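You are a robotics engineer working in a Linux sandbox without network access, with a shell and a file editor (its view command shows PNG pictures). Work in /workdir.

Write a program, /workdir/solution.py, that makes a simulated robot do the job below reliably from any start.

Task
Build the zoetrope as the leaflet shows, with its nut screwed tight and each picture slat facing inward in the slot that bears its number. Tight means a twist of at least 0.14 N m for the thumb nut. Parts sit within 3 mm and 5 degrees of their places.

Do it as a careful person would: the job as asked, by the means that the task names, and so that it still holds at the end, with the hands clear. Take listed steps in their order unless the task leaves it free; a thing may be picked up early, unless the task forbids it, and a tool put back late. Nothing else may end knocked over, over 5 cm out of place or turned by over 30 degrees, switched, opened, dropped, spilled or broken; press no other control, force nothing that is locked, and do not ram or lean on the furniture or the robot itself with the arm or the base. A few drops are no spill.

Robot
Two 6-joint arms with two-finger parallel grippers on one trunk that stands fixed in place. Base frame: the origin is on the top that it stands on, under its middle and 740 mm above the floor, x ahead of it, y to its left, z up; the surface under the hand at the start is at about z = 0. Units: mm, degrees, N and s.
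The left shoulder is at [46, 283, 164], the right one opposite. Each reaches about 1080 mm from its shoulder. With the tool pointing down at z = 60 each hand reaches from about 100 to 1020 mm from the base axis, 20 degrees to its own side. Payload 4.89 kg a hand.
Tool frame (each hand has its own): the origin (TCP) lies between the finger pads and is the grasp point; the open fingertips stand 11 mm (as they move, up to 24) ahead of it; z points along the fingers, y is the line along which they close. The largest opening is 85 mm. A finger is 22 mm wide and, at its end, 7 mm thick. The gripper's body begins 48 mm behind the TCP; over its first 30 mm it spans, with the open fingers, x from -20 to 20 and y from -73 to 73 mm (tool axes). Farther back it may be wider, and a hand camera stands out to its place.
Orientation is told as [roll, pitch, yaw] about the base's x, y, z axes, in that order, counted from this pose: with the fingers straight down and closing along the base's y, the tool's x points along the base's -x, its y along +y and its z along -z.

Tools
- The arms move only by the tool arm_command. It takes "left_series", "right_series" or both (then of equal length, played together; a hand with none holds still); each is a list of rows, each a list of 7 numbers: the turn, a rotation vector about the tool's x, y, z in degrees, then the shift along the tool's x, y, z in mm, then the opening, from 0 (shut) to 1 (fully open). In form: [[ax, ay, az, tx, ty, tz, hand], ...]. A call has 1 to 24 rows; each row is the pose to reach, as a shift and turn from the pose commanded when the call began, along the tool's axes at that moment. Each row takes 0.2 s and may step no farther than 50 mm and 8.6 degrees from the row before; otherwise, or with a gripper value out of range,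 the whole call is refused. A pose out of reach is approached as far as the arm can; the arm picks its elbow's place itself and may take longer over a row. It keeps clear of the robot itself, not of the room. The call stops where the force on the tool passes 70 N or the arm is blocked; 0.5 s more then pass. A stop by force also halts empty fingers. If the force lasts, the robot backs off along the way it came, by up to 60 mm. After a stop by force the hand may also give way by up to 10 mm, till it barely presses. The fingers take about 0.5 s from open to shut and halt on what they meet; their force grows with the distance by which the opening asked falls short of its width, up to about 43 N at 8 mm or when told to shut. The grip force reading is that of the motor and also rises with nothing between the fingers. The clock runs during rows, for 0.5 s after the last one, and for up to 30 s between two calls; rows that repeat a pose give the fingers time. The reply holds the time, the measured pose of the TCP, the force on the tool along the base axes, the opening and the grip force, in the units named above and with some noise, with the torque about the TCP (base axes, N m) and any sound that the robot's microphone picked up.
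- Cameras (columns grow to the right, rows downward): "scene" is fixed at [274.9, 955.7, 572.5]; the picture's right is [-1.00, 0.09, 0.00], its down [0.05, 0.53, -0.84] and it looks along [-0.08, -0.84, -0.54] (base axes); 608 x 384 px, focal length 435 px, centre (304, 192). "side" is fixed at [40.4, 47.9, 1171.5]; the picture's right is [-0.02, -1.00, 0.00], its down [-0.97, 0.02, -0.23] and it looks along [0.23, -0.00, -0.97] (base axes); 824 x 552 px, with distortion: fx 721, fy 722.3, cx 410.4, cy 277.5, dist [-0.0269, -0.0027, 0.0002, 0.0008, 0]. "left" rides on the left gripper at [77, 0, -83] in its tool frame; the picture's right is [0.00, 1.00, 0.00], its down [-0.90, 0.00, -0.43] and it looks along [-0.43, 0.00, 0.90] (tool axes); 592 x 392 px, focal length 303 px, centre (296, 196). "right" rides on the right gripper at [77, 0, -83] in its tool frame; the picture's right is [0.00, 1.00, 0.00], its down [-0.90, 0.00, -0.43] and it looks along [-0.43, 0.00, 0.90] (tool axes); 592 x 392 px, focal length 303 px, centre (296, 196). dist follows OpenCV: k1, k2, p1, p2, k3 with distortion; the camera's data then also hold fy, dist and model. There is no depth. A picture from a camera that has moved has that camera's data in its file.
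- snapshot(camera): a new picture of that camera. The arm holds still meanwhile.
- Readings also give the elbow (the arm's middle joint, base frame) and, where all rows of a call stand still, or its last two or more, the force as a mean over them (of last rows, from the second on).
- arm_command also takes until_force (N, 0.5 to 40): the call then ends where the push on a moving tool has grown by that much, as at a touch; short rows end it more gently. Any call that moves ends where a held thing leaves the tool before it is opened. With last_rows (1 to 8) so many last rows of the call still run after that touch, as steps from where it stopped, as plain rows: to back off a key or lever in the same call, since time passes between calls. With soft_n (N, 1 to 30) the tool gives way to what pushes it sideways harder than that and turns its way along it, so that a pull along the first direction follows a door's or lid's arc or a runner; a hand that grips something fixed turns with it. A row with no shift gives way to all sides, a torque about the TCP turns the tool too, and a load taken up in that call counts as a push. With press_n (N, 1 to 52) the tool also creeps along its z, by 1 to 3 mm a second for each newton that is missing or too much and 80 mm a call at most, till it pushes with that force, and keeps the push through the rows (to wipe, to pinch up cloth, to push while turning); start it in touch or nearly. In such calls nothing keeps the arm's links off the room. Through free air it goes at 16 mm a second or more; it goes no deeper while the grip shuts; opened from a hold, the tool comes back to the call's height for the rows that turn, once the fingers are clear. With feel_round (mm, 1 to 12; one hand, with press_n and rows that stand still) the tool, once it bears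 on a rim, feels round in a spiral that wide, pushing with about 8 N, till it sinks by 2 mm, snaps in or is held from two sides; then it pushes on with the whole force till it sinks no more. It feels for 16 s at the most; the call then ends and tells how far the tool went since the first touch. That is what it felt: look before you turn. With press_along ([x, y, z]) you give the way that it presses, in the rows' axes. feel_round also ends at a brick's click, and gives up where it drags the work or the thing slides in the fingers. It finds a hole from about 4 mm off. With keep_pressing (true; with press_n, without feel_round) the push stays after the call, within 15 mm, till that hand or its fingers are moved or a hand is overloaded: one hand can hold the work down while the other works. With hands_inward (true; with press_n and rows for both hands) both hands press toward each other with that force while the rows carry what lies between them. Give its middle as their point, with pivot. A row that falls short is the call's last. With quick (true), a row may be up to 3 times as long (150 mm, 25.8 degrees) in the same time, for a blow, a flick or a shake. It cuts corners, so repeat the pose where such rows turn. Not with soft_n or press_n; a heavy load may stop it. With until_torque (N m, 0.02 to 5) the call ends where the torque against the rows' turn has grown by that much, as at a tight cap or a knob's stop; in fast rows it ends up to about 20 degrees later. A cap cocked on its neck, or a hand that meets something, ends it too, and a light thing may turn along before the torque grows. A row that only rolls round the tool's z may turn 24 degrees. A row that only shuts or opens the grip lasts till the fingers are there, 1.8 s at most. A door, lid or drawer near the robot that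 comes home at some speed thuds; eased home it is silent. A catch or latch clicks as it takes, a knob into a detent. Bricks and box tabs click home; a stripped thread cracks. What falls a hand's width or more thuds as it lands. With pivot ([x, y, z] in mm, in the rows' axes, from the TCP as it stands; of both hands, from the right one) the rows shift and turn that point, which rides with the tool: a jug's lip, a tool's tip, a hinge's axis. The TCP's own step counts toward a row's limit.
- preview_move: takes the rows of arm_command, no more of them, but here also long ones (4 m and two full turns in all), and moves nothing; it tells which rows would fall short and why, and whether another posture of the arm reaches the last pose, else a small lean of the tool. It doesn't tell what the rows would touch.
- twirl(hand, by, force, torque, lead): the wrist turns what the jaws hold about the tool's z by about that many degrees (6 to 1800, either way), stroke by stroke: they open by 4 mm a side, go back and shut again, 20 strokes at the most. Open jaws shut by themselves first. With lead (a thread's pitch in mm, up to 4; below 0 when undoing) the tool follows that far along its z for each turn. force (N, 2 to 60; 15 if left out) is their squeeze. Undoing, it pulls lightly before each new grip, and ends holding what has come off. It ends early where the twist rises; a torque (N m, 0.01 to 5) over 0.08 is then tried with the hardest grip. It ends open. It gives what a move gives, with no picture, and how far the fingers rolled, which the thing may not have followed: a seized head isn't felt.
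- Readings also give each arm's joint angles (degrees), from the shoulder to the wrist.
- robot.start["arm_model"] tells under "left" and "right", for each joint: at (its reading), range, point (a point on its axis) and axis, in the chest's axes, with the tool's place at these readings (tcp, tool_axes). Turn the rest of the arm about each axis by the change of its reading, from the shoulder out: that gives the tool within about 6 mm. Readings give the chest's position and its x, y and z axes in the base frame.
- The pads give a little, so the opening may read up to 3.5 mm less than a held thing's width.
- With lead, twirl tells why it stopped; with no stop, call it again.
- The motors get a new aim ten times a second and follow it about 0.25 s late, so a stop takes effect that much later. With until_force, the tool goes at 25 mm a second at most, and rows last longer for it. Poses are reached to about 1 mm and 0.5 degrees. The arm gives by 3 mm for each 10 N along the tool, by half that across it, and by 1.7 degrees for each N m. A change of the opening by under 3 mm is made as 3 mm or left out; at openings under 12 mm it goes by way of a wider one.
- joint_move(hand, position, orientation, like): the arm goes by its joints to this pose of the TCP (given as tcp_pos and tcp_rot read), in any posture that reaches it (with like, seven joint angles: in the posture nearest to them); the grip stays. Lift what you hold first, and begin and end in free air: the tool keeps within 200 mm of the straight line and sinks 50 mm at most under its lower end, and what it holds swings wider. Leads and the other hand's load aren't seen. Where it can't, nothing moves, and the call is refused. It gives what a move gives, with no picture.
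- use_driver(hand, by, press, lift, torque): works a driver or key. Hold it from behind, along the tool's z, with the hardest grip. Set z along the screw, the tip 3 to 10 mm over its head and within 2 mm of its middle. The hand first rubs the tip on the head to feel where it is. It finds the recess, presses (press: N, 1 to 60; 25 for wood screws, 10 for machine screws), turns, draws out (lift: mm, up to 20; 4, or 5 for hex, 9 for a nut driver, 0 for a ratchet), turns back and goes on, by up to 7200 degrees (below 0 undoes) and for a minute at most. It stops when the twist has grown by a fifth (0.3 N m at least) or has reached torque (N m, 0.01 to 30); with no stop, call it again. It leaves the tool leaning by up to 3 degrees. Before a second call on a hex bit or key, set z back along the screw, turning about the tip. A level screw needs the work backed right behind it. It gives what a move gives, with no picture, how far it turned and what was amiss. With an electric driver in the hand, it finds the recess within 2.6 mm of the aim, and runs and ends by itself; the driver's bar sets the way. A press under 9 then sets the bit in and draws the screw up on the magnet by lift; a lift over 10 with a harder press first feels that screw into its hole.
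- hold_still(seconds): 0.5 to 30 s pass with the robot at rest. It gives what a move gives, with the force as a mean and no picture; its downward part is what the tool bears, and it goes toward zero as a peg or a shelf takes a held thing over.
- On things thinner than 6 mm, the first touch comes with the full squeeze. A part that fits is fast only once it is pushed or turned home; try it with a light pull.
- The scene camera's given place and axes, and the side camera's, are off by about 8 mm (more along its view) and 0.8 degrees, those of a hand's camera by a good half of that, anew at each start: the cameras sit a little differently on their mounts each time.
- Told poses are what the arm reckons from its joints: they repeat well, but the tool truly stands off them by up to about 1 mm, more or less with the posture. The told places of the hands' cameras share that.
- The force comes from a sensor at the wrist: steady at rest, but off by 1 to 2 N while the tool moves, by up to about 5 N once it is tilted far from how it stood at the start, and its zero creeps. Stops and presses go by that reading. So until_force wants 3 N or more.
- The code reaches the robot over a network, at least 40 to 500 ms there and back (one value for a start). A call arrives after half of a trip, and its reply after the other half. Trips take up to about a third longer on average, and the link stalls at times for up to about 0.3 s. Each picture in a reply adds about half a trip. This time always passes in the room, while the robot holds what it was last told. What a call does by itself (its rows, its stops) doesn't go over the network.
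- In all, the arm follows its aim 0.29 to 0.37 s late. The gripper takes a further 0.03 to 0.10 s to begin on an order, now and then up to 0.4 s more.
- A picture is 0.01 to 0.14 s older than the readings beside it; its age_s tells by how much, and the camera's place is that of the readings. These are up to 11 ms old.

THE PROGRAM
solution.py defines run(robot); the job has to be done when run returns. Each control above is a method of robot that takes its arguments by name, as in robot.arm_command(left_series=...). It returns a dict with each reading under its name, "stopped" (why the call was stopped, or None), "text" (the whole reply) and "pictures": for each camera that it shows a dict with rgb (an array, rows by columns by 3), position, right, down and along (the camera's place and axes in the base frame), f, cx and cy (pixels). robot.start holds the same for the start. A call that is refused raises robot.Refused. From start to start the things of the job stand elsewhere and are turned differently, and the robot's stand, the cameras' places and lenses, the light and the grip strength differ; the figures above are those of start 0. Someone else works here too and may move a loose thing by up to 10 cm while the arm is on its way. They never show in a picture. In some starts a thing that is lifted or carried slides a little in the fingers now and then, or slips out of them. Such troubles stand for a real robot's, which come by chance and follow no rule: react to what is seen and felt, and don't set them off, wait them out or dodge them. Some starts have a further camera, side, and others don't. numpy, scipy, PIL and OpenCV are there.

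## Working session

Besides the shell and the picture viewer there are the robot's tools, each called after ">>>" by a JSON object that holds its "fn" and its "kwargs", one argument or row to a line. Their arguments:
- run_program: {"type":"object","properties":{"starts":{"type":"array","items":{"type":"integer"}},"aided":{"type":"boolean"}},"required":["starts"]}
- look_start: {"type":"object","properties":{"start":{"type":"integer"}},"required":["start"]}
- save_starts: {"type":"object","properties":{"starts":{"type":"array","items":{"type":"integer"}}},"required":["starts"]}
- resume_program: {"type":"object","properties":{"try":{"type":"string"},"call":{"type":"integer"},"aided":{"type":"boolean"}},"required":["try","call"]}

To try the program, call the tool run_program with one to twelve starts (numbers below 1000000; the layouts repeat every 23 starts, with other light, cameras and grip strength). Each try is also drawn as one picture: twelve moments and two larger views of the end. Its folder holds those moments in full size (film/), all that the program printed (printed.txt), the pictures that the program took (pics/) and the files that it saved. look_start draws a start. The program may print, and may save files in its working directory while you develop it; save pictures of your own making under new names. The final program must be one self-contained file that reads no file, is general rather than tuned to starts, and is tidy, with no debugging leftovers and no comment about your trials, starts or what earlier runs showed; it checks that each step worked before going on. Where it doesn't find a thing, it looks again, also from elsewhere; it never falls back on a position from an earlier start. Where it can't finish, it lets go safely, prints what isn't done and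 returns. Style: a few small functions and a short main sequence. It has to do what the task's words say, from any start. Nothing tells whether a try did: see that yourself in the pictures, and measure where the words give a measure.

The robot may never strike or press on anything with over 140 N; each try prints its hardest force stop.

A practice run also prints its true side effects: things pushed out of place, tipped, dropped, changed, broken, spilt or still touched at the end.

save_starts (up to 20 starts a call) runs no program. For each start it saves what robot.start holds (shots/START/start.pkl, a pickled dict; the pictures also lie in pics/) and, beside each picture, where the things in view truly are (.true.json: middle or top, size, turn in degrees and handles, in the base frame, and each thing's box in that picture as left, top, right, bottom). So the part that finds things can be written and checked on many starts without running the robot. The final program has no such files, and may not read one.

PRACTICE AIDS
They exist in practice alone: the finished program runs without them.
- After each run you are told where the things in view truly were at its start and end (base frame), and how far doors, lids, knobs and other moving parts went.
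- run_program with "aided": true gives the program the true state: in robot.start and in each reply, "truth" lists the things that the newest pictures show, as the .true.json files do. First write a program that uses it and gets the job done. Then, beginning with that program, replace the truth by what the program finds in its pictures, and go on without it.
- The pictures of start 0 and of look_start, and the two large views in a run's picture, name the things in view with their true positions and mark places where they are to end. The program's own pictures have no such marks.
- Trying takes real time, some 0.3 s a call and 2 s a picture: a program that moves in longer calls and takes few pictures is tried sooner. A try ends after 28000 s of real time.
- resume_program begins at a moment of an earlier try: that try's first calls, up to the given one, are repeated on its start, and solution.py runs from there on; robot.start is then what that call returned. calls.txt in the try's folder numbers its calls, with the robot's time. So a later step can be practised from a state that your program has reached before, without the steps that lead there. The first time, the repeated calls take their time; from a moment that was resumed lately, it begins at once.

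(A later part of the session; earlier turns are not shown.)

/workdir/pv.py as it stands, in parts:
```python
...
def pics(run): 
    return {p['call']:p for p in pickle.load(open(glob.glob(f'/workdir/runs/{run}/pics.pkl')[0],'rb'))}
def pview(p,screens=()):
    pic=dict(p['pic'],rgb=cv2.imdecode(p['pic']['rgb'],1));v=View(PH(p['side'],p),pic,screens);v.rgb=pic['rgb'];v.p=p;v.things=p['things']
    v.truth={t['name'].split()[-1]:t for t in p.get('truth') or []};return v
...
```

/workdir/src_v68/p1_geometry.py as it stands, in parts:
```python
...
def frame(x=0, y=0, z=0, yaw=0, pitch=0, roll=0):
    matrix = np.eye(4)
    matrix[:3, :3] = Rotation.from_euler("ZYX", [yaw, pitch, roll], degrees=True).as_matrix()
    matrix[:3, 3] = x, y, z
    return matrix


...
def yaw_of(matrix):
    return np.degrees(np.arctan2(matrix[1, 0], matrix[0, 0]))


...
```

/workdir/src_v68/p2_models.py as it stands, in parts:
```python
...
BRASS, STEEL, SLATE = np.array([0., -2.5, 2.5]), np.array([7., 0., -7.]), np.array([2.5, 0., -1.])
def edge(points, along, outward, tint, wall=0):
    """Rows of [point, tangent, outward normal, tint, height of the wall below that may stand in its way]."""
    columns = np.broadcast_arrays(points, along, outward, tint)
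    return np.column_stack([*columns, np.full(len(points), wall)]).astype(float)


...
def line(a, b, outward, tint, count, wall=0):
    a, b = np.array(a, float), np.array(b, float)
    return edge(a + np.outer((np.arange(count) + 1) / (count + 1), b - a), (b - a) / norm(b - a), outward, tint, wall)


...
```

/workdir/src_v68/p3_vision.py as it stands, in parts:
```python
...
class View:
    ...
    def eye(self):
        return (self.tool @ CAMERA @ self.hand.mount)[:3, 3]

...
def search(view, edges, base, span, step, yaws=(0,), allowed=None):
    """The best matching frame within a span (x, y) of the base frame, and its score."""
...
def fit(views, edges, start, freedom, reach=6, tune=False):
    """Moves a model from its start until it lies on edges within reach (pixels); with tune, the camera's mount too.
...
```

```bash
cd /workdir; sed -n 1,400p src/p6_job.py
```

```text
# ---------------------------------------------------------------- getting to know the cameras and the parts

TABLE_MIDDLE = np.array([330, 85])


def above(height, yaw, aside=0):
    """Viewpoints over a thing: about that yaw first, then others, then ones nearer to the table's middle."""
    def viewpoint(place, turn):
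        return np.r_[carry(frame(*place, height, yaw + turn), np.array([0, aside, 0])), yaw + turn, 0, 0]

    return lambda thing: [viewpoint((1 - pull) * thing[:2, 3] + pull * TABLE_MIDDLE, turn)
                          for pull in (0, .25) for turn in (0, 25, -25, 60, -60, 120, -120)]


def calibrate(bench, hand, name, height):
    """Finds how the hand's camera sits, by seeing one thing from all round and from two heights."""
    for _ in range(3):
        middle = hand.heading(bench.things[name] @ frame(z=height) @ DOWN)
        views, places = [], []
        for turn, lift, aside in ((-110, 0, 0), (0, 0, 0), (110, 0, 0), (55, 130, -110), (-55, 130, 110)):
            views.append(bench.inspect(hand, name, above(height + lift, middle + turn, aside)))
            places.append(bench.things[name])
        start = places[1].copy()
        start[:3, 3] = np.mean([place[:3, 3] for place in places[:3]], 0)
        found, support = fit(views, EDGES[name], start, ON_TABLE * [1, 1, 1, name == "drum", 1, 1], 20, tune=True)
        each = [fit([view], EDGES[name], found, [5, 5, 0, 0, 0, 0])[0] for view in views]
        note("calibrate", hand.side, name, found, hand.mount, support, [apart(place, found) for place in each])
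        if support > .6 and max(apart(place, found) for place in each) < 1.5:
            hand.calibrated = True
            return bench.put(name, found)
    raise Trouble(f"the {hand.side} camera's views of the {name} don't agree")


def read_rack(bench, hand):
    """The frame and band colour of each slat in the hand's rack."""
    name = f"{hand.side} rack"
    rack, yaw = bench.things[name], yaw_of(bench.things[name])
    lookouts = [[np.r_[carry(rack, np.array([x, -hand.sign * y, 165])), yaw, 0, 0] for y in ys]
                for x, ys in ((-95, (25, 50, 0)), (5, (0, 10)))]
    views = [bench.look_from(hand, poses).unscreened() for poses in lookouts]
    rack = search(views[0], RACK_FRONT, rack, (30, 10), 2, (-3, -1.5, 0, 1.5, 3))[1]
    rack, support = fit(views, RACK_FRONT, rack, ON_TABLE)
    slats = [rack @ place for place in RACK_SLOTS]
    colours = [band_colour([views[k > 1]], slat) for k, slat in enumerate(slats)]
    note("rack", rack, support)
    if support < .3 or not all(colour.any() for colour in colours):
        raise Trouble(f"the slats in the {name} can't be read")
    bench.put(name, rack)
    return list(zip(slats, colours))


def survey(bench):
    bench.things.clear()
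    for hand in bench.hands:
        hand.move(np.r_[hand.pose()[:2], 380, hand.pose()[3:]])
    for hand, parts in ((bench.right, ["hoop"]), (bench.left, ["drum", "foot", "collar", "nut"])):
        view, rack = bench.look_from(hand, [np.r_[LOOKOUTS[hand.side][0], 0]]), f"{hand.side} rack"
        for name in (rack, *parts):
            if not bench.spot(view, name):
                bench.find(name, [hand] if name == rack else bench.hands)
        for number, place in enumerate(RACK_SLOTS, 4 - 3 * hand.sign):  # any numbers will do until they are read
            bench.put(number, bench.things[rack] @ place)
    slats = []
    for hand in bench.hands:
        calibrate(bench, hand, "foot", 150)
        slats += read_rack(bench, hand)
    costs = np.array([unlikeness(colour) for _, colour in slats])
    for k, index in zip(*linear_sum_assignment(costs)):
        if costs[k, index] > .6:
            raise Trouble("a slat's colour fits no number")
        bench.put(int(index) + 1, slats[k][0])
    bench.built.append("foot")


# ---------------------------------------------------------------- picking up

def grasps(name):
    """(cost, the tool's frame in the thing's) for the ways to take hold of it."""
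    def tool(z, pitch=0, back=0):
        return frame(z=z, pitch=pitch) @ frame(z=back) @ DOWN

    kind, turns = kind_of(name), range(0, 360, 15)
    if kind == "slat":
        return [(abs(pitch), frame(yaw=yaw) @ frame(z=72) @ tool(0, pitch, 15))
                for yaw in (90, -90) for pitch in (0, 10, 20, -10, 30)]
    if kind == "stray":
        return [(pitch + abs(x) + 50 * (abs(x) > 12),
                 frame(x, yaw=yaw) @ tool(11 * np.sin(np.radians(pitch)) - 2.5, pitch, finger_tip(47)))
                for x in range(-36, 37, 12) for yaw in (0, 180) for pitch in (0, 15, 30)]
    if kind == "drum":
        return [(abs(pitch - 30) / 2, frame(yaw=yaw) @ frame(pitch / 6) @ tool(z, pitch))
                for yaw in turns for pitch, z in ((15, 33), (25, 33), (35, 33), (45, 32))]
    if kind == "hoop":
        return [(0, frame(yaw=yaw) @ frame(88.5, yaw=side) @ tool(25.5)) for yaw in turns for side in (90, -90)]
    return [(3 * abs(pitch), frame(yaw=yaw) @ frame(pitch / 3.5) @ tool(27 if pitch else 24.5, pitch))
            for yaw in turns for pitch in (0, 15, -15, 30, -30)]


def room_to_grasp(bench, name, hand, poses):
    lifts = (9 if name == "stray" else 0, 15, 35, 60, 100)  # the fingertips touch what a stray lies on
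    room = bench.clearance(hand, poses, GRIPS[kind_of(name)].opening, [name], lifts)
    return min(room, bench.clearance(hand, poses, 0, [name])) if kind_of(name) == "slat" else room


def plan_grasp(bench, name, hands, *places):
    """The hand and the grasp that serve for a thing at each of these places."""
    options = []
    for rank, hand in enumerate(hands):
        for cost, grasp in grasps(name):
            poses = [hand.pose_for(place @ grasp) for place in places]
            options.append((cost + 40 * rank + hand.twist(poses[0]) / 15, hand, poses, grasp))
    hand, _, grasp = bench.choose(options, partial(room_to_grasp, bench, name), f"take the {kind_of(name)}")
    hand.gap = GRIPS[kind_of(name)].opening
    return hand, grasp


def viewpoints(hand, name, grasp):
    """From where to measure a thing that is about to be taken."""
    if kind_of(name) == "slat":
        return lambda slat: [hand.pose_for(slat @ frame(x, y, z) @ DOWN)
                             for x, z in ((-10, 145), (5, 160), (20, 190)) for y in (0, -35, 35, -70, 70)]
    return lambda thing: [raised(hand.pose_for(thing @ grasp), lift) for lift in (90, 120, 160, 200)]


def reach_for(bench, hand, name, pose):
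    """Brings the open fingers down on both sides of a thing."""
    bench.travel(hand, raised(pose, 50))
    hand.move(raised(pose, 38 if kind_of(name) == "slat" else 26))
    if hand.feel(pose, 8) and hand.pose()[2] > pose[2] + (5.5 if name == "stray" else 3):
        raise Trouble(f"the fingers met something on their way to the {kind_of(name)}")


def close_on(hand, name, thing, grasp):
    hand.set_gap(27 if name == "stray" else 0)
    note("closed", name, hand.read("finger_gap"), hand.read("grasp_force"), hand.read("ft_force"))
    if not hand.holds(name):
        hand.release(GRIPS[kind_of(name)].opening)
        raise Trouble(f"the fingers missed the {kind_of(name)}")
    # The fingers centre the thing along their line; across it, it lies as it was found.
    hand.load, hand.grip = name, inv(grasp)
    hand.grip[[0, 2], 3] = (inv(hand.tool()) @ thing)[[0, 2], 3]


def pick_up(bench, hand, name, place, grasp):
    reach_for(bench, hand, name, hand.pose_for(place @ grasp))
    if name == "stray":
        hand.move(raised(hand.pose(), 2.2))  # the fingertips reach further as they shut
    note("before closing", hand.pose(), hand.read("ft_force"))
    close_on(hand, name, place, grasp)
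    note("pic", bench.look(hand) and "closed")
    hand.move(raised(hand.pose(), 55))
    note("pic", bench.look(hand) and "lifted")
    return hand


def take(bench, name, hands=None, targets=()):
    """Picks a thing up, unless it is held already, and returns the hand that holds it."""
    if bench.holder(name):
        return bench.holder(name)
    for _ in range(3):
        planned = bench.things[name]
        hand, grasp = plan_grasp(bench, name, hands or bench.nearest_hands(name), planned, *targets)
        bench.inspect(hand, name, viewpoints(hand, name, grasp))
        if apart(planned, bench.things[name]) < 8 and abs(wrap(yaw_of(planned) - yaw_of(bench.things[name]))) < 5:
            return pick_up(bench, hand, name, bench.things[name], grasp)
    raise Trouble(f"the {kind_of(name)} doesn't stay in its place")


def check_grip(hand, view):
    """Measures anew how the drum or the hoop lies in the fingers."""
    view = view.unscreened()
    freedom = [5, 5, 5, 5 * (hand.load == "drum"), 5, 5]
    found, support = fit([view], EDGES[hand.load], view.tool @ hand.grip, freedom, 14)
    note("grip", hand.load, hand.grip, "seen", inv(view.tool) @ found, support)
    if support > .35:
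        hand.grip = inv(view.tool) @ found


# ---------------------------------------------------------------- putting in place

SPINDLE_TIP, COLLAR_SEAT, DRUM_SEAT, NUT_START, HOOP_SEAT, SLOT_DEPTH = 100, 50, 64, 98, 149, 14
ROUND_PROBES = [(0, 0)] + [radius * frame(yaw=yaw)[:2, 0]
                           for radius, turn in ((1.6, 60), (3.2, 36)) for yaw in range(0, 360, turn)]
SLOT_PROBES = [(0, 0), (1.5, 0), (-1.5, 0), (0, 0), (0, 2), (0, -2), (1.5, 2), (-1.5, 2), (1.5, -2), (-1.5, -2)]


def on_spindle(bench, height):
    return frame(*bench.things["foot"][:2, 3], height)


def place_of(bench, number):
    return bench.things["drum"] @ slot(number)


def bring(bench, hand, target, lift, shun=()):
    """Carries a round part over its place, with the fingers away from some slats; returns how it is turned there."""
    turns = [frame(yaw=yaw) for yaw in range(0, 360, 15)]
    options = [(abs(pose[3] - hand.pose()[3]) / 10 + hand.twist(pose) / 20, hand, [pose], turn)
               for turn in turns for pose in [hand.pose_for(target @ turn @ inv(hand.grip))]
               if all(norm(pose[:2] - bench.things[number][:2, 3]) > 36 for number in shun)]
    room = partial(bench.clearance, gap=GRIPS[hand.load].opening, ignore=bench.built, lifts=(0, lift))
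    _, (pose,), turn = bench.choose(options, room, f"put the {hand.load} on")
    bench.travel(hand, raised(pose, lift))
    return turn


def confirm(bench, hand, name):
    """Measures the foot or the drum from where the hand is, searching for it if it is gone; returns the picture."""
    view = bench.look(hand)
    if not bench.measure(view, name, 9):
        looker = bench.nearest_hands(name, ["nut"])[0]
        bench.inspect(looker, name, above(280, 0))
        raise Trouble(f"the {name} was not where it had been")
    return view


def lower(hand, target, rim, probes, force):
    """Lowers the load into its place; where it stands on the rim, that far up, tries beside it."""
    sunk = max(rim - 12, 7)  # a load that has slid in the fingers meets both rim and seat early
    for x, y in probes:
        pose = hand.pose_for(target @ frame(x, y) @ inv(hand.grip))
        hand.move(raised(pose, max(rim + 3, hand.pose()[2] - pose[2] - 5)))
        hand.feel(pose, force)
        short = hand.pose()[2] - pose[2]
        if 5 < rim - short < sunk:
            hand.feel(raised(hand.pose(), -short), 3 * force)
            short = hand.pose()[2] - pose[2]
        note("lower", hand.load, (x, y), "short", short)
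        if rim - short > sunk:
            return
        rim = max(rim, short)
        hand.move(raised(hand.pose(), rim - short + 4))
    raise Trouble(f"the {kind_of(hand.load)} won't go into its place")


def let_go(bench, hand, place, lift=45):
    name = hand.load
    hand.release(GRIPS[kind_of(name)].opening)
    bench.put(name, place)
    hand.move(raised(hand.pose(), lift))


def build_in(bench, hand, place, lift=45):
    name = hand.load
    try:
        let_go(bench, hand, place, lift)
    finally:
        bench.built.append(name)


def tilted(hand, place, height, pitch):
    """The pose with the fingertips just past a point that high over the place."""
    return hand.pose_for(place @ frame(z=height, pitch=pitch) @ frame(z=finger_tip(30) - 2) @ DOWN)


def lower_to_table(bench, hand, lie=np.eye(4), tilts=()):
    """Brings the load down, lying so, where there is room for it and for the hand's tilts; returns its frame there."""
    wanted = -150 if hand.load == "nut" else 200 * hand.sign
    yaw = yaw_of(hand.tool() @ hand.grip) - hand.pose()[3]
    options = [(np.hypot(x - 300, y) / 10 + abs(turn) / 15, hand,
                [hand.pose_for(place @ inv(hand.grip)), *(tilted(hand, spot, 10, pitch) for pitch in tilts)], place)
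               for x, y, turn in product(range(160, 490, 20), range(-300, 301, 20), (0, 90, -90, 180))
               for spot in [frame(x, wanted + y, 0, turn)] if norm(spot[:2, 3] - hand.base[:2]) > 310
               for place in [spot @ frame(yaw=yaw) @ lie]]
    room = partial(bench.clearance, gap=max(GRIPS[kind_of(hand.load)].opening, 47), lifts=(0, 50))
    _, (pose, *_), place = bench.choose(options, lambda hand, poses: room(hand, poses) - 10, "put it down")
    bench.travel(hand, raised(pose, 25))
    hand.feel(pose, 5)
    return place


def lower_to_rack(bench, hand):
    """Brings a slat back into its slot, or at least down onto the rack; returns its frame there."""
    place = bench.things[hand.load]
    bench.travel(hand, raised(hand.pose_for(place @ inv(hand.grip)), 40))
    try:
        lower(hand, place, SLOT_DEPTH, SLOT_PROBES, 3)
    except Trouble:
        if not hand.load:
            raise
        hand.feel(raised(hand.pose(), -20), 3)
    return place


def set_down(bench, hand):
    let_go(bench, hand, (lower_to_rack if kind_of(hand.load) == "slat" else lower_to_table)(bench, hand))


# ---------------------------------------------------------------- a slat that has fallen over

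def find_tipped(bench, number):
    """The slat's frame, if it has only tipped sideways, in or beside its slot."""
    home, hand = bench.things[number], bench.nearest_hands(number)[0]
    views = [bench.look_from(hand, above(height, yaw_of(home))(home @ frame(x, -hand.sign * y))).unscreened()
             for x, y, height in ((-10, 0, 150), (-40, 80, 190))]
    tipped, support = see_tipped(views, number, home)
    note("found stray", tipped @ frame(z=47.5), "tipped", support)
    return tipped if support > .6 else None


def take_by_top(bench, number, tipped):
    """Takes it in the usual way, if it stands steep and free enough for that."""
    if tilt_of(tipped) > 45:
        return False
    try:
        hand, grasp = plan_grasp(bench, number, bench.nearest_hands(number), tipped, place_of(bench, number))
    except Trouble:
        return False
    pick_up(bench, hand, number, tipped, grasp)
    bench.missing = None
    return True


def lift_tipped(bench, number, tipped):
    """Picks it up by its faces, clear of a neighbour that it leans on."""
    hand, back = bench.nearest_hands(number)[0], frame(z=15) @ DOWN
    options = [(abs(z - 48) + abs(pitch), hand, [hand.pose_for(point @ frame(yaw=turn, pitch=pitch) @ back)])
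               for z in range(8, 89, 8) for point in [frame(*carry(tipped, np.array([0, 0, z])), yaw_of(tipped))]
               for turn in (90, -90) for pitch in (0, 15, -15)]
    _, (pose,) = bench.choose(options, partial(room_to_grasp, bench, number), "lift the slat")
    hand.gap = GRIPS["slat"].opening
    pick_up(bench, hand, number, tipped, inv(tipped) @ tool_frame(pose))


def lay_flat(bench, hand):
    """Leans the lifted slat on the table, so that it sinks flat as the fingers leave it."""
    slat = hand.tool() @ hand.grip
    lie = frame(pitch=25) @ frame(yaw=-yaw_of(slat)) @ slat
    points = carry(lie, SURFACE["slat"])
    bench.things["stray"] = lower_to_table(bench, hand, frame(*-points.mean(0)[:2], -points[:, 2].min()) @ lie)
    hand.release(60)
    hand.move(raised(hand.pose(), 55))


def find_stray(bench, number):
    """Looks where the slat slipped, where it was last seen and round its rack; tells whether it lies face up."""
    rack = bench.things["left rack" if bench.things[number][1, 3] > 85 else "right rack"]
    places = [bench.slips[name] for name in ("stray", number) if name in bench.slips]
    places += [bench.things.pop("stray", bench.things[number]), rack, frame(0, 170 * np.sign(rack[1, 3])) @ rack]
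    for _ in range(6):
        place = places.pop(0)
        hand = bench.left if place[1, 3] > bench.things["drum"][1, 3] else bench.right
        over = frame(max(place[0, 3], 200), np.clip(place[1, 3], -340, 340))
        views = [bench.look_from(hand, above(230, hand.heading(over @ DOWN) + turn)(over)) for turn in (-110, 0, 110)]
        for view in views:
            view.hidden |= view.mask(placed(bench.things["drum"], SOLID["drum"]))
        support, stray, face_up = see_stray(views, number, place)
        note("found stray", stray, face_up, support)
        if support > .6 and norm((stray - place)[:2, 3]) < 80:
            roll = np.degrees(stray[2, 1])  # a slat is too narrow to show a small one
            bench.things["stray"] = stray @ frame(roll=-roll if abs(roll) < 7 else 0)
            bench.slips.clear()
            return face_up
        if support > .6:
            places.insert(0, stray)
        if not places:
            break
    bench.missing = None
    raise Trouble(f"slat {number} is nowhere to be seen")


def room_to_pinch(bench, hand, stray):
    poses = [hand.pose_for(stray @ grasp) for cost, grasp in grasps("stray") if cost < 50]
    room = max((room_to_grasp(bench, "stray", hand, [pose]) for pose in poses if hand.twist(pose) < 166), default=0)
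    return min(room, (norm(stray[:2, 3] - hand.base[:2]) - 180) / 7)  # the arm can't fold up further


def ways_out(bench, hand):
    """The shifts by which the stray can slide to where there is room to pinch it, each with that room."""
    stray, things = bench.things["stray"], np.vstack([bench.surfaces(["stray"]), bench.fixtures()])
    for reach, turn in product((30, 60, 90), range(0, 360, 30)):
        shift = reach * frame(yaw=turn)[:3, 0]
        rooms = [distance(placed(frame(*shift * k / 6) @ stray, [STRAY_SWEEP])[0], things) for k in range(7)]
        if min(rooms) > min(rooms[0], 2) - 1:
            yield shift, room_to_pinch(bench, hand, frame(*shift) @ stray)


def drag_out(bench):
    """Slides the stray out of a tight spot, under the tips of the shut fingers."""
    hands, tops = bench.nearest_hands("stray"), carry(bench.things["stray"], grid((0, -28, 28), [0], [3]))
    starts = [(60 * rank + norm(top - tops[0]) / 2 + pitch / 2 + hand.twist(start) / 15, hand, start)
              for (rank, hand), top, yaw, pitch in product(enumerate(hands), tops, range(0, 360, 15), (0, 20, 40))
              for tips in [frame(*top, yaw, pitch) @ frame(-11 * (pitch > 0), 0, finger_tip(0))]
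              for start in [hand.pose_for(tips @ DOWN)]]
    options = [(cost + norm(shift) / 3 + 10 * max(0, 8 - room), hand, [start, start + [*shift, 0, 0, 0]])
               for shift, room in ways_out(bench, hands[0]) if room > 5 for cost, hand, start in starts]
    hand, (start, end) = bench.choose(options, lambda hand, poses: bench.clearance(
        hand, [*poses, np.mean(poses, 0)], 0, ["stray"], (6, 40, 80)), "free the slat")
    hand.gap = 0
    reach_for(bench, hand, "stray", start)
    path = waypoints(hand.pose(), [hand.pose() + end - start], 6, 8)
    hand.call("arm_command", **hand.rows(hand.pose(), path), press_n=5, press_along=(-hand.tool()[2, :3]).tolist())
    note("dragged", end - start, hand.pose() - end, hand.read("ft_force"))
    bench.things["stray"] = frame(*(end - start)[:3]) @ bench.things["stray"]
    hand.move(raised(hand.pose(), 55))


def room_to_receive(bench, taker, number, *places):
    """The room that the hand will have to take the slat at these places, with its arm not too folded."""
    ways = [[taker.pose_for(place @ grasp) for place in places] for cost, grasp in grasps(number) if cost == 0]
```

```bash
cd /workdir; sed -n 400,760p src/p6_job.py; cat src/p7_main.py
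```

```text
    ways = [[taker.pose_for(place @ grasp) for place in places] for cost, grasp in grasps(number) if cost == 0]
    return max((room_to_grasp(bench, number, taker, way) for way in ways
                if all(taker.twist(pose) < 166 and norm(taker.wrist(tool_frame(pose))) > 185 for pose in way)),
               default=0)


def offer(bench, giver, number, face_up):
    """Holds one end of the stray out to the other hand, well beside the drum.

    Returns the slat's frame and that hand's grasp, if this end is the top.
    """
    def places(pose):  # the picture of a slat that is face down is looked at from below
        slat = tool_frame(pose) @ giver.grip @ LYING @ frame(yaw=0 if face_up else 180)
        return slat @ frame(0 if face_up else -90, 0, 125), slat, place_of(bench, number)

    def room(hand, poses):
        own = bench.clearance(hand, poses)
        return min(own, room_to_receive(bench, taker, number, *places(poses[0]))) if own > 0 else own

    taker = bench.other(giver)
    lean = np.degrees(np.arccos(-giver.grip[2, 0])) / 2  # of both hands, away from each other
    options = [(rise + abs(bearing) / 2 + turn / 2 - reach / 5, giver, [giver.pose_for(stray @ inv(giver.grip))])
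               for rise, bearing, turn, reach in product((85, 145), range(-30, 91, 15), (0, 15, 30, 45), (230, 175))
               for place in [bench.things["drum"][:2, 3] + reach * frame(yaw=(90 + bearing) * giver.sign)[:2, 0]]
               for stray in [frame(*place, rise + 2 * lean, -(90 + turn) * giver.sign, lean - 90)]]
    _, (pose,) = bench.choose(options, room, "hand the slat over")
    bench.go(giver, pose)
    approach, slat, target = places(giver.pose())
    _, grasp = plan_grasp(bench, number, [taker], approach, slat, target)
    bench.go(taker, taker.pose_for(approach @ grasp))
    if face_up or band_colour([bench.look(taker).unscreened()], slat) @ hue(number) > .25:
        return slat, grasp


def hand_over(bench, giver, number, face_up):
    taker = bench.other(giver)
    offered = offer(bench, giver, number, face_up)
    if not offered:
        giver.grip = giver.grip @ frame(yaw=180)
        offered = offer(bench, giver, number, face_up)
    if not offered:
        raise Trouble(f"slat {number} doesn't show in the fingers")
    slat, grasp = offered
    taker.move(*(taker.pose_for(slat @ frame(z=z) @ grasp) for z in (110, 42)))
    taker.feel(taker.pose_for(slat @ grasp), 5)
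    close_on(taker, number, slat, grasp)
    giver.release(60)
    del bench.things["stray"]
    bench.missing = None
    taker.move(taker.pose_for(taker.tool() @ frame(z=-110)))
    bench.park(giver)


def take_stray(bench, number):
    """One hand picks the fallen slat up by its long edges, and the other takes it from there by its top."""
    face_up = find_stray(bench, number)
    try:
        giver, grasp = plan_grasp(bench, "stray", bench.nearest_hands("stray"), bench.things["stray"])
    except Trouble:
        drag_out(bench)
        raise
    pick_up(bench, giver, "stray", bench.things["stray"], grasp)
    if abs(carry(grasp, np.array([0, 0, finger_tip(47)]))[0]) > 18:
        raise Trouble("the slat is held too near its end to be handed over")
    hand_over(bench, giver, number, face_up)


def rescue(bench, number):
    """Gets a slat that has fallen over into a hand again, by its top."""
    if bench.holder("stray"):
        bench.park(bench.other(bench.holder("stray")))
        set_down(bench, bench.holder("stray"))
    if "stray" not in bench.things and not bench.holder(number):
        tipped = find_tipped(bench, number)
        if tipped is not None:
            if take_by_top(bench, number, tipped):
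                return
            lift_tipped(bench, number, tipped)
    if bench.holder(number):
        lay_flat(bench, bench.holder(number))
    take_stray(bench, number)


# ---------------------------------------------------------------- the leaflet's steps

def thread_on(bench, hand, seat, turn):
    """Lowers the collar or the drum over the spindle until it rests on its seat, and lets go."""
    target = on_spindle(bench, seat) @ turn
    lower(hand, target, SPINDLE_TIP - seat, ROUND_PROBES, 5)
    if not hand.feel(raised(hand.pose(), -4), 5) and not hand.feel(raised(hand.pose(), -8), 5):
        raise Trouble(f"the {hand.load} finds no seat")
    return target


def mount_collar(bench):
    hand = take(bench, "collar", [bench.left, bench.right])
    turn = bring(bench, hand, on_spindle(bench, COLLAR_SEAT), 65)
    confirm(bench, hand, "foot")
    target = thread_on(bench, hand, COLLAR_SEAT, turn)
    confirm(bench, hand, "foot")
    if apart(target, on_spindle(bench, COLLAR_SEAT)) > 4:
        raise Trouble("the collar is beside the spindle")
    build_in(bench, hand, on_spindle(bench, COLLAR_SEAT), 70)


def turn_over(bench, hand):
    """Gives the nut two quarter turns on the table. While it stands on its rim, the fingers keep it from rolling."""
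    place = lower_to_table(bench, hand, tilts=(50, -40))
    pose = partial(tilted, hand, frame(*place[:3, 3], hand.pose()[3]))
    bench.slips["nut"] = place  # whatever comes of it, the nut is looked for anew
    for before, after in ((10.5, 14), (15, 9)):
        hand.release(36)
        hand.move(pose(before + 4, 0), pose(before + 4, 50), pose(before, 50))
        hand.set_gap(0)
        hand.move(pose(24, 50), pose(24, 0), pose(24, -40))
        hand.feel(pose(after, -40), 4, step=2)
    hand.release(GRIPS["nut"].opening)
    hand.move(raised(hand.pose(), 50))
    bench.put("nut", place)


def hold_nut(bench):
    """Gets the nut into the right hand, dome up and square to the fingers."""
    if "nut" in bench.slips:
        bench.find("nut", [bench.right, bench.left])
    for _ in range(4):
        hand = take(bench, "nut", [hand for hand in (bench.right, bench.left) if not hand.load])
        fell = bench.slips.pop("nut", None) is not None  # then it may have lain aslant on something
        if hand is bench.left or abs(hand.grip[2, 2]) < .995 or fell:
            set_down(bench, hand)
        elif shows_hole(bench.look(hand), hand.tool() @ hand.grip):
            turn_over(bench, hand)
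        else:
            return hand
    raise Trouble("the nut can't be taken squarely")


def mount_drum(bench):
    if not bench.holder("drum"):  # once mounted, the drum may overhang the nut
        hold_nut(bench)
    bench.inspect(bench.nearest_hands("drum", ["nut"])[0], "foot", above(150, 0))
    hand = take(bench, "drum", [bench.left])
    turn = bring(bench, hand, on_spindle(bench, DRUM_SEAT), 55)
    check_grip(hand, bench.look(hand))
    build_in(bench, hand, thread_on(bench, hand, DRUM_SEAT, turn), 70)


def holds_fast(hand):
    """Pulls at the nut, too lightly to lift the foot; a loose one comes clear of the spindle."""
    return hand.feel(raised(hand.pose(), 14), 12, step=1)


def start_nut(bench):
    """Sets the nut on the spindle's tip so that it has found the thread."""
    hand = hold_nut(bench)
    turn = bring(bench, hand, on_spindle(bench, NUT_START), 25)
    confirm(bench, hand, "drum")
    for x, y in ROUND_PROBES[:7]:
        pose = hand.pose_for(on_spindle(bench, NUT_START) @ turn @ frame(x, y) @ inv(hand.grip))
        hand.move(raised(pose, 14))
        if not hand.feel(raised(pose, -6), 4):
            raise Trouble("the nut misses the spindle")
        felt = hand.stay(press_n=8, feel_round=3)
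        note("nut felt", (x, y), hand.pose() - pose)
        if "two sides" in str(felt) or holds_fast(hand):
            hand.load = None
            bench.put("nut", hand.tool() @ hand.grip)
            return bench.built.append("nut")
        confirm(bench, hand, "drum")
    raise Trouble("the nut doesn't find the thread")


def take_nut_off(bench, hand):
    """For a nut that has slid down past the thread's start. On its way up it may still catch the thread."""
    hand.call("twirl", hand=hand.side, by=-720, lead=-1.25, force=20)
    close_on(hand, "nut", hand.tool() @ hand.grip, inv(hand.grip))
    if holds_fast(hand):
        hand.load, hand.gap = None, GRIPS["nut"].opening
        raise Trouble("the nut sticks on the spindle")
    bench.built.remove("nut")
    set_down(bench, hand)


def mount_nut(bench):
    hand = bench.right
    if "nut" not in bench.built:
        start_nut(bench)
    start = hand.pose_for(bench.things["nut"] @ inv(hand.grip))
    hand.gap = GRIPS["nut"].opening  # twirling ends with open fingers
    if hand.pose()[2] > start[2] + 5:
        reach_for(bench, hand, "nut", start)
    for done in range(7):
        stopped = hand.call("twirl", hand=hand.side, by=720, lead=1.25, force=20, torque=.2)
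        note("twirl", hand.pose() - start, stopped)
        if "torque asked for" in str(stopped) and abs(hand.readings["fingers rolled"]) < 20:
            hand.set_gap(GRIPS["nut"].opening)
            return hand.move(raised(hand.pose(), 50))
        if done >= 2 and not stopped and hand.pose()[2] > start[2] - 3.5:
            take_nut_off(bench, hand)
            raise Trouble("the nut turns without going down")
    raise Trouble("the nut doesn't get tight")


def tune_cameras(bench):
    for hand in bench.hands:
        calibrate(bench, hand, "drum", 180)


def set_slat(bench, number):
    if bench.missing:
        rescue(bench, number)
    hand = take(bench, number, targets=[place_of(bench, number)])
    bench.travel(hand, raised(hand.pose_for(place_of(bench, number) @ inv(hand.grip)), SLOT_DEPTH + 25))
    confirm(bench, hand, "drum")
    target = place_of(bench, number)
    try:
        lower(hand, target, SLOT_DEPTH, SLOT_PROBES, 3)
    except Trouble:
        if hand.load:  # it may have turned in the fingers, and is best taken anew
            set_down(bench, hand)
        raise
    build_in(bench, hand, target)


def overhead_views(bench, hand):
    """Two pictures straight down the drum's axis, between the open fingers."""
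    hand.gap, views = 85, []
    for turn in (-45, 45):
        eye = on_spindle(bench, 345)
        yaw = hand.heading(eye @ DOWN) + turn
        tools = [eye @ frame(yaw=yaw + more, pitch=25) @ DOWN @ frame(*-CAMERA[:3, 3]) for more in (0, 20, -20, 180)]
        views.append(bench.look_from(hand, [hand.pose_for(tool) for tool in tools]))
    return views


def seen_leans(view, slat, number):
    """The leans (degrees outward) at which the slat's band has an edge in the picture."""
    edges = band_edge(against_cream(number), 20)
    fits = [fit([view], edges, slat @ frame(pitch=lean), [0, 0, 0, 0, 5, 0], 4) for lean in (-4, -2, 0, 2, 4)]
    return [np.degrees((inv(slat) @ found)[0, 2]) for found, support in fits if support > .6]


def slat_leans(bench, views):
    """Checks that each slat shows its picture in its own slot; tells by how many degrees each leans outward."""
    seen = {number: [] for number in range(1, 13)}
    for view in views:
        bench.measure(view, "drum", 9)
        for number in seen:
            seen[number] += seen_leans(view.unscreened(), bench.things[number], number)
    for number in seen:
        if not seen[number]:
            raise Trouble(f"slat {number} doesn't show in its slot")
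    note("leans", [min(leans) for leans in seen.values()])
    return {number: min(leans) for number, leans in seen.items()}  # any greater one is the band's upper edge


def push_upright(bench, number, side):
    """Eases a slat's top back with one finger's pad; side is 1 if it leans outward and -1 if inward."""
    hand, grasp = plan_grasp(bench, number, bench.nearest_hands("drum"), bench.things[number])
    hand.gap = 30
    top = bench.things[number] @ frame(z=22)
    reach_for(bench, hand, number, hand.pose_for(top @ grasp))
    play = (hand.read("finger_gap") - GRIPS["slat"].width) / 2
    near, upright, clear = (hand.pose_for(top @ frame(side * (room - play)) @ grasp) for room in (9, .3, 4))
    hand.move(near)
    hand.move(upright, upright, upright, step=1.5)
    note("push", number, side, side * (inv(top) @ hand.tool() @ inv(grasp))[0, 3] + play, hand.side)
    hand.move(clear, raised(clear, 30))


def straighten_slats(bench):
    """A slat can tip in the play of its slot, and then stands in the hoop's way. Returns those that still lean."""
    for done in range(12):
        leans = slat_leans(bench, overhead_views(bench, bench.nearest_hands("drum")[0]))
        leaning = [number for number, lean in leans.items() if not -1.8 < lean < 1.1]
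        if max(leans.values()) < 1.1 and len(leaning) <= done // 2 or done == 11:
            return leaning
        for number in leaning:
            push_upright(bench, number, np.sign(leans[number]))


def mount_hoop(bench):
    if bench.things["hoop"][2, 3] > DRUM_SEAT:
        take(bench, "hoop")
    leaning = straighten_slats(bench)
    hand = take(bench, "hoop")
    turn = bring(bench, hand, on_spindle(bench, HOOP_SEAT), 35, leaning)
    check_grip(hand, confirm(bench, hand, "drum"))
    grip, seat = hand.grip, on_spindle(bench, HOOP_SEAT) @ turn
    pose = hand.pose_for(seat @ inv(grip))
    hand.move(raised(pose, 22))
    hand.feel(pose, 3, step=1.2)
    check_grip(hand, bench.look(hand))
    note("hoop", hand.tool() @ hand.grip, seat)
    if apart(hand.tool() @ hand.grip, seat) > 4 or tilt_of(inv(grip) @ hand.grip) > 3:
        raise Trouble("the hoop doesn't go over the slats")
    let_go(bench, hand, seat)
    see_hoop(bench, overhead_views(bench, hand))


def see_hoop(bench, views):
    """Checks that the hoop sits on the slats; tells how far it lies off their middle."""
    views, seat = [view.unscreened() for view in views], on_spindle(bench, HOOP_SEAT)
    hoop, support = fit(views, EDGES["hoop"], seat, [5, 5, 5, 0, 0, 0], 14)
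    note("hoop seen", hoop, seat, support)
    if support < .4 or hoop[2, 3] > HOOP_SEAT + 3.5 or apart(hoop, seat) > 7:
        bench.put("hoop", fit(views, EDGES["hoop"], seat, [5, 5, 5, 0, 3, 3], 20)[0])
        raise Trouble("the hoop doesn't sit on the slats")
    return (hoop - seat)[:2, 3]


def squeeze(bench, number):
    """One finger reaches under the hoop and pushes a slat upright, while the other keeps the hoop in its place."""
    def pose(hand, turn, gap, slack=.5):
        hoop_edge = bench.things[number] @ frame(11 + slack, 0, 99, pitch=-20)
        return hand.pose_for(hoop_edge @ frame(-gap / 2, 0, finger_tip(gap) - 14, turn) @ DOWN)

    options = [(40 * rank + hand.twist(start) / 15, hand, [start], turn)
               for rank, hand in enumerate(bench.nearest_hands("drum"))
               for turn in (90, -90) for start in [pose(hand, turn, 42, 6)]]
    room = partial(bench.clearance, gap=42, lifts=(0, 30))
    hand, (start,), turn = bench.choose(options, room, f"reach slat {number}")
    hand.gap = 42
    reach_for(bench, hand, number, start)
    for gap in np.linspace(34, 18.3, 6):
        hand.gap = gap
        hand.move(pose(hand, turn, gap))
        note("squeeze", number, hand.gap, hand.read("finger_gap"), hand.pose() - pose(hand, turn, hand.gap), hand.read("ft_force"))
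    hand.set_gap(40)
    hand.move(raised(hand.pose(), 50))


def true_up(bench):
    """Under the hoop a slat can only lean inward; the hoop itself may lie a little off the middle."""
    for limit in (1.5, 1.5, 2, 2, 2.5, 2.5, 3):
        views = overhead_views(bench, bench.nearest_hands("drum")[0])
        leaning = [number for number, lean in slat_leans(bench, views).items() if lean < -limit]
        shift = see_hoop(bench, views)
        if not leaning and norm(shift) < limit:
            return
        for number in leaning or [max(range(1, 13), key=lambda number: bench.things[number][:2, 0] @ shift)]:
            squeeze(bench, number)
    raise Trouble("the slats don't stay upright")


# ---------------------------------------------------------------- the job

STEPS = [("finding the parts", survey), ("the collar", mount_collar), ("the drum", mount_drum),
         ("the nut", mount_nut), ("tuning the cameras", tune_cameras),
         *((f"slat {number}", partial(set_slat, number=number)) for number in (10, 11, 12, 1, 2, 3, 4, 5, 6, 7, 8, 9)),
         ("the hoop", mount_hoop), ("standing the slats upright", true_up)]


def back_off(bench):
    for hand in bench.hands:
        if hand.pose()[2] < 220:
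            hand.feel(raised(hand.pose(), 40), 20)


def attempt(bench, step, tries=10):
    """Runs a step, anew after each trouble; returns the last trouble if it never works."""
    reason = None
    for _ in range(tries):
        try:
            if reason:
                back_off(bench)
            step(bench)
            return None
        except Exception as trouble:
            note("TROUBLE", repr(trouble) if isinstance(trouble, Trouble) else "BUG " + traceback.format_exc()[-600:], [bench.look(hand) and 0 for hand in bench.hands])
            reason = trouble
    return reason


def clear_hands(bench):
    for hand in bench.hands:
        if hand.load:
            set_down(bench, hand)
    for hand in bench.hands:
        bench.park(hand)


def run(robot):
    bench = Bench(robot)
    for done, (what, step) in enumerate(STEPS):
        note("STEP", what)
        reason = attempt(bench, step)
        if reason:
            print(f"Stopped because {reason}. Not done:", ", ".join(what for what, _ in STEPS[done:]))
            break
    if attempt(bench, clear_hands):
        print("The hands could not be cleared.")
```

```bash
cd /workdir; export OMP_NUM_THREADS=1; cat pv.py | head -40; sed -n 115,135p runs/068_start285/calls.txt | cut -c1-200; python3 -c "
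from pv import *
P=pics('068_start285')
print(sorted(P.keys())[:40] if hasattr(P,'keys') else len(P))
"; grep -h TROUBLE runs/068_start2{76,77,78,79,80,81,82,83,84,86,87}/log.txt | cut -c1-160
```

```text
from off import *
class PH:
    def __init__(s,side,p):
        s.side=side;s.mount,s.load,s.grip,s.camera_bias=p['hands'][side][:4];s.state=p['state'];s.calibrated=True;s.sign=1 if side=='left' else -1
    def read(s,k): return s.state[s.side+'_'+k]
    def tool(s):
        r,p,y=s.read('tcp_rot');return tool_frame([*s.read('tcp_pos'),y,p,r])
def pics(run): 
    return {p['call']:p for p in pickle.load(open(glob.glob(f'/workdir/runs/{run}/pics.pkl')[0],'rb'))}
def pview(p,screens=()):
    pic=dict(p['pic'],rgb=cv2.imdecode(p['pic']['rgb'],1));v=View(PH(p['side'],p),pic,screens);v.rgb=pic['rgb'];v.p=p;v.things=p['things']
    v.truth={t['name'].split()[-1]:t for t in p.get('truth') or []};return v
if __name__=='__main__':
    P=pics(sys.argv[1]);cs=[int(c) for c in sys.argv[2:]] or list(P)
    ims=[]
    for c in cs:
        im=draw(pview(P[c]),[],1);cv2.putText(im,str(c),(5,20),0,.7,(0,255,255),2);ims.append(im)
    sheet(ims,min(len(ims),2 if len(ims)<5 else 3))
115 109.6 s snapshot
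116 111.0 s arm_command
117 111.3 s snapshot
118 111.7 s preview_move
119 112.0 s preview_move
120 112.3 s preview_move
121 113.8 s arm_command
122 114.1 s snapshot
123 114.5 s snapshot
124 117.1 s arm_command
125 117.4 s preview_move
126 117.6 s preview_move
127 117.9 s preview_move
128 118.1 s preview_move
129 118.4 s preview_move
130 119.6 s arm_command
131 119.8 s snapshot
132 120.2 s preview_move
133 120.5 s preview_move
134 120.7 s preview_move
135 122.7 s arm_command
[9, 16, 23, 28, 33, 39, 44, 50, 55, 64, 69, 74, 80, 86, 92, 97, 108, 115, 117, 122, 123, 131, 137, 144, 152, 161, 170, 179, 188, 197, 198, 199, 210, 216, 223, 231, 240, 249, 258, 267]
101 #127 TROUBLE Trouble('the collar slipped out of the fingers') [0 0]
828 #652 TROUBLE Trouble('the slat slipped out of the fingers') [0 0]
835 #663 TROUBLE Trouble('slat 9 is not in its rack') [0 0]
171 #196 TROUBLE Trouble('there is no way to put the drum on') [0 0]
600 #410 TROUBLE Trouble('the slat slipped out of the fingers') [0 0]
608 #421 TROUBLE Trouble('slat 1 is not in its rack') [0 0]
1013 #751 TROUBLE Trouble('the slat slipped out of the fingers') [0 0]
587 #330 TROUBLE Trouble('the slat slipped out of the fingers') [0 0]
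599 #407 TROUBLE Trouble('the slat slipped out of the fingers') [0 0]
```

```bash
cd /workdir; export OMP_NUM_THREADS=1; python3 pv.py 068_start285 117 122 131 161 197 170; grep -l "collar slipped" runs/*/log.txt; grep -c "" /dev/null; grep -B8 -A12 "no way to put the drum" runs/068_start2*/log.txt | cut -c1-200
```

```text
runs/068_start279/log.txt
runs/068_start285/log.txt
0
runs/068_start280/log.txt-168 #190 reply arm_command [head pan, tilt: [15.0, 63.9]]
runs/068_start280/log.txt-168 #190 feel left [0.63 0.19 0.00 0.24 -0.20 0.30] [0.20 -0.50 -0.40] None
runs/068_start280/log.txt-168 #190 before closing [264.0 488.1 33.0 -21.0 34.8 0.30] [0.20 -0.50 -0.40]
runs/068_start280/log.txt-169 #191 reply arm_command [head pan, tilt: [15.0, 63.9]]
runs/068_start280/log.txt-169 #191 closed drum 26.6 28.7 [-1.00 -1.40 -0.10]
runs/068_start280/log.txt-169 #192 pic closed
runs/068_start280/log.txt-171 #193 reply arm_command [head pan, tilt: [15.0, 63.9]]
runs/068_start280/log.txt-171 #194 pic lifted
runs/068_start280/log.txt:171 #196 TROUBLE Trouble('there is no way to put the drum on') [0 0]
runs/068_start280/log.txt-174 #197 reply arm_command [head pan, tilt: [15.0, 63.9]]
runs/068_start280/log.txt-174 #197 feel left [0.00 0.50 0.00 0.00 0.00 0.10] [0.00 -0.60 -2.90] None
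runs/068_start280/log.txt-177 #199 reply arm_command [head pan, tilt: [15.0, 63.9]]
runs/068_start280/log.txt-179 #200 reply arm_command [head pan, tilt: [15.0, 63.9]]
runs/068_start280/log.txt-179 #202 chose get a view right [398.3 69.1 150.0 0.00 0.00 0.00] cost 0 room 25.1
runs/068_start280/log.txt-182 #204 reply arm_command [head pan, tilt: [15.0, 63.9]]
runs/068_start280/log.txt-184 #205 reply arm_command [head pan, tilt: [15.0, 63.9]]
runs/068_start280/log.txt-184 #206 measure foot right <[398.7 69.2 0.00 0.00 0.00 0.00]> support 0.75 moved 0.47
runs/068_start280/log.txt-187 #208 reply arm_command [head pan, tilt: [15.0, 63.9]]
runs/068_start280/log.txt-190 #209 reply arm_command [head pan, tilt: [15.0, 63.9]]
runs/068_start280/log.txt-190 #211 chose put the drum on left [405.3 69.2 97.1 -0.00 35.0 -0.00] cost 31.1 room 2.03
runs/068_start280/log.txt-193 #213 reply arm_command [head pan, tilt: [15.0, 63.9]]
```

View /workdir/v/a.png

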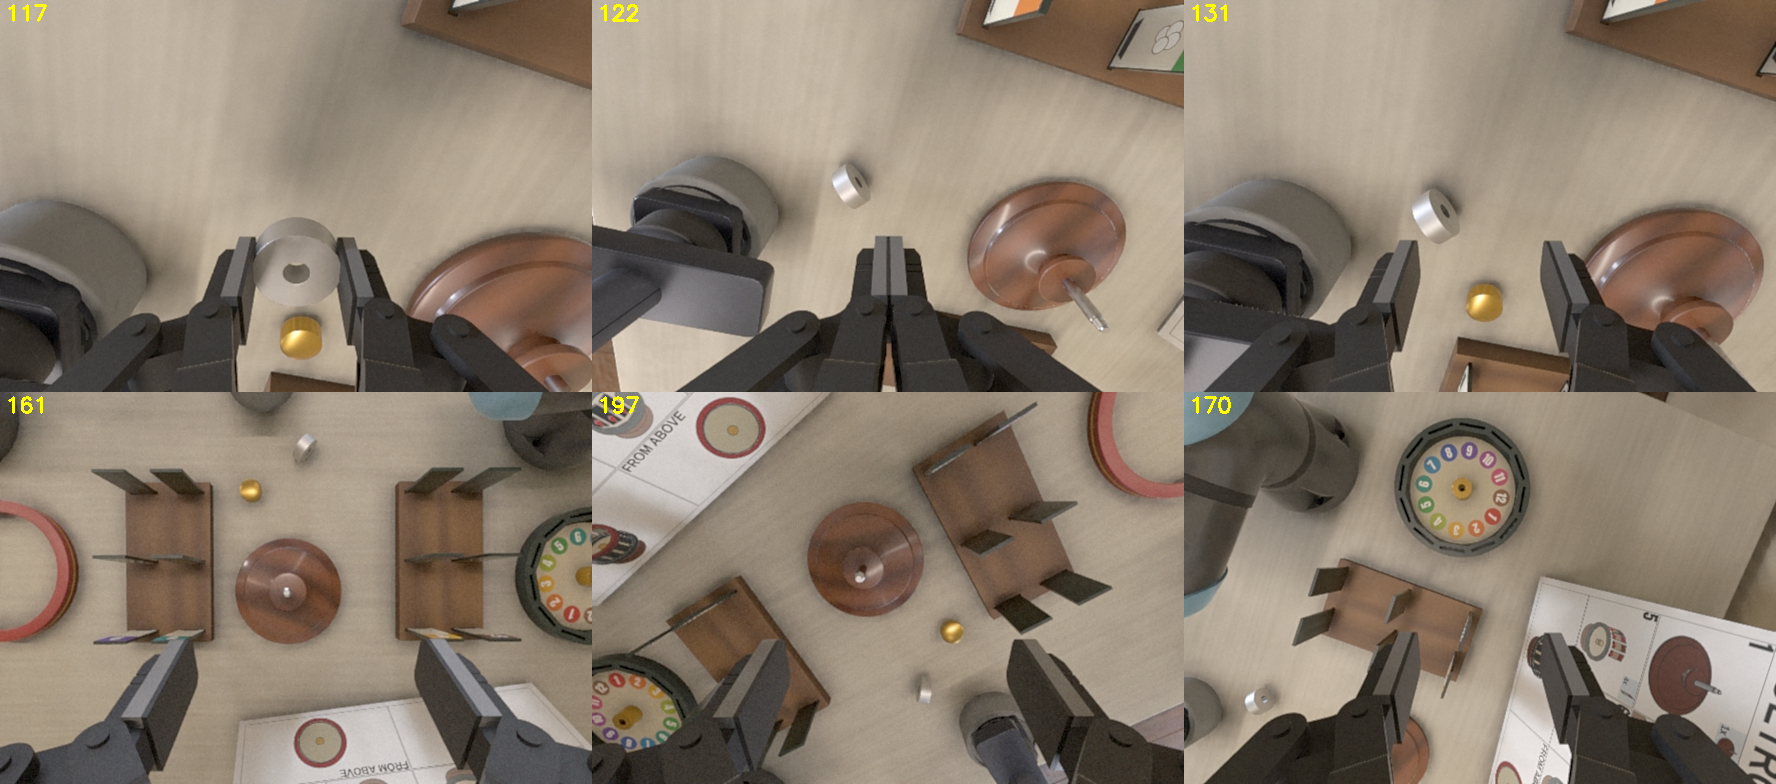

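```bash
cd /workdir; export OMP_NUM_THREADS=1; cat > rim.py <<'EOF'
from pv import *
import time
def on_rim(radius, width, tint):
    ys = radius * np.linspace(-.85, .85, 10)
    rise = np.sqrt(radius ** 2 - ys ** 2)
    faces = [edge(np.column_stack([0 * ys + s * width / 2, ys, radius + rise]), (0, 1, 0), (s, 0, 0), tint, 2 * rise) for s in (-1, 1)]
    sides = [line((-width / 2, y, 1.25 * radius), (width / 2, y, 1.25 * radius), (0, np.sign(y), 0), tint, 5, radius / 2) for y in (-.97 * radius, .97 * radius)]
    return np.vstack(faces + sides)
E=on_rim(18,14,STEEL)
if __name__=='__main__':
  P=pics('068_start285')
  for c in [122,131,137,144,152,161,170,179,188,197,210]:
    v=pview(P[c]);t=time.time()
    near=search(v,E,frame(109,60),(12,12),3,range(0,180,30))
    def allowed(p): return (norm(p[:,:2],axis=1)>55)&(norm(p[:,:2]-[109,60],axis=1)>25)
    far=search(v,E,frame(240,v.eye()[1]),(300,420),3,range(0,180,30),allowed)
    f,s=fit([v],E,near[1],[20,20,0,20,0,0],6)
    print(c,v.hand.side,'near %.2f'%near[0],near[1][:2,3],round(yaw_of(near[1])),'fit',f[:2,3].round(1),round(yaw_of(f)),'%.2f'%s,'| far %.2f'%far[0],far[1][:2,3].round(),round(time.time()-t,1))
EOF
python3 rim.py
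```

```text
122 left near 0.49 [103.  69.] 0 fit [102.5  65.7] -5 0.17 | far 1.00 [186. 212.] 2.0
131 left near 0.72 [97. 48.] 150 fit [93.9 49.1] 146 0.20 | far 0.81 [186. 211.] 1.7
137 left near 0.52 [97. 57.] 90 fit [97.4 55.7] 88 0.30 | far 0.87 [357. 280.] 1.8
144 right near 0.36 [97. 72.] 30 fit [94.5 74.7] 45 0.69 | far 0.86 [ 357. -162.] 1.7
152 left near 0.46 [106.  69.] 150 fit [107.5  68.6] 141 0.47 | far 0.96 [255. 503.] 1.7
161 right near 0.47 [109.  66.] 120 fit [109.6  67.3] 127 0.40 | far 0.92 [366. 228.] 1.7
170 left near 0.43 [103.  66.] 0 fit [101.7  61. ] 7 0.37 | far 0.97 [501.  69.] 1.7
179 right near 0.00 [97. 48.] 0 fit [97. 48.] 0 0.00 | far 0.85 [ 240. -126.] 1.7
188 left near 0.02 [109.  48.] 0 fit [109.  48.] 0 0.00 | far 0.80 [282. 420.] 1.7
197 right near 0.39 [109.  63.] 90 fit [108.7  59.9] 98 0.23 | far 0.93 [504. 313.] 1.7
210 left near 0.67 [97. 51.] 0 fit [99.7 49.7] 20 0.30 | far 0.79 [ 177. -122.] 1.7
```

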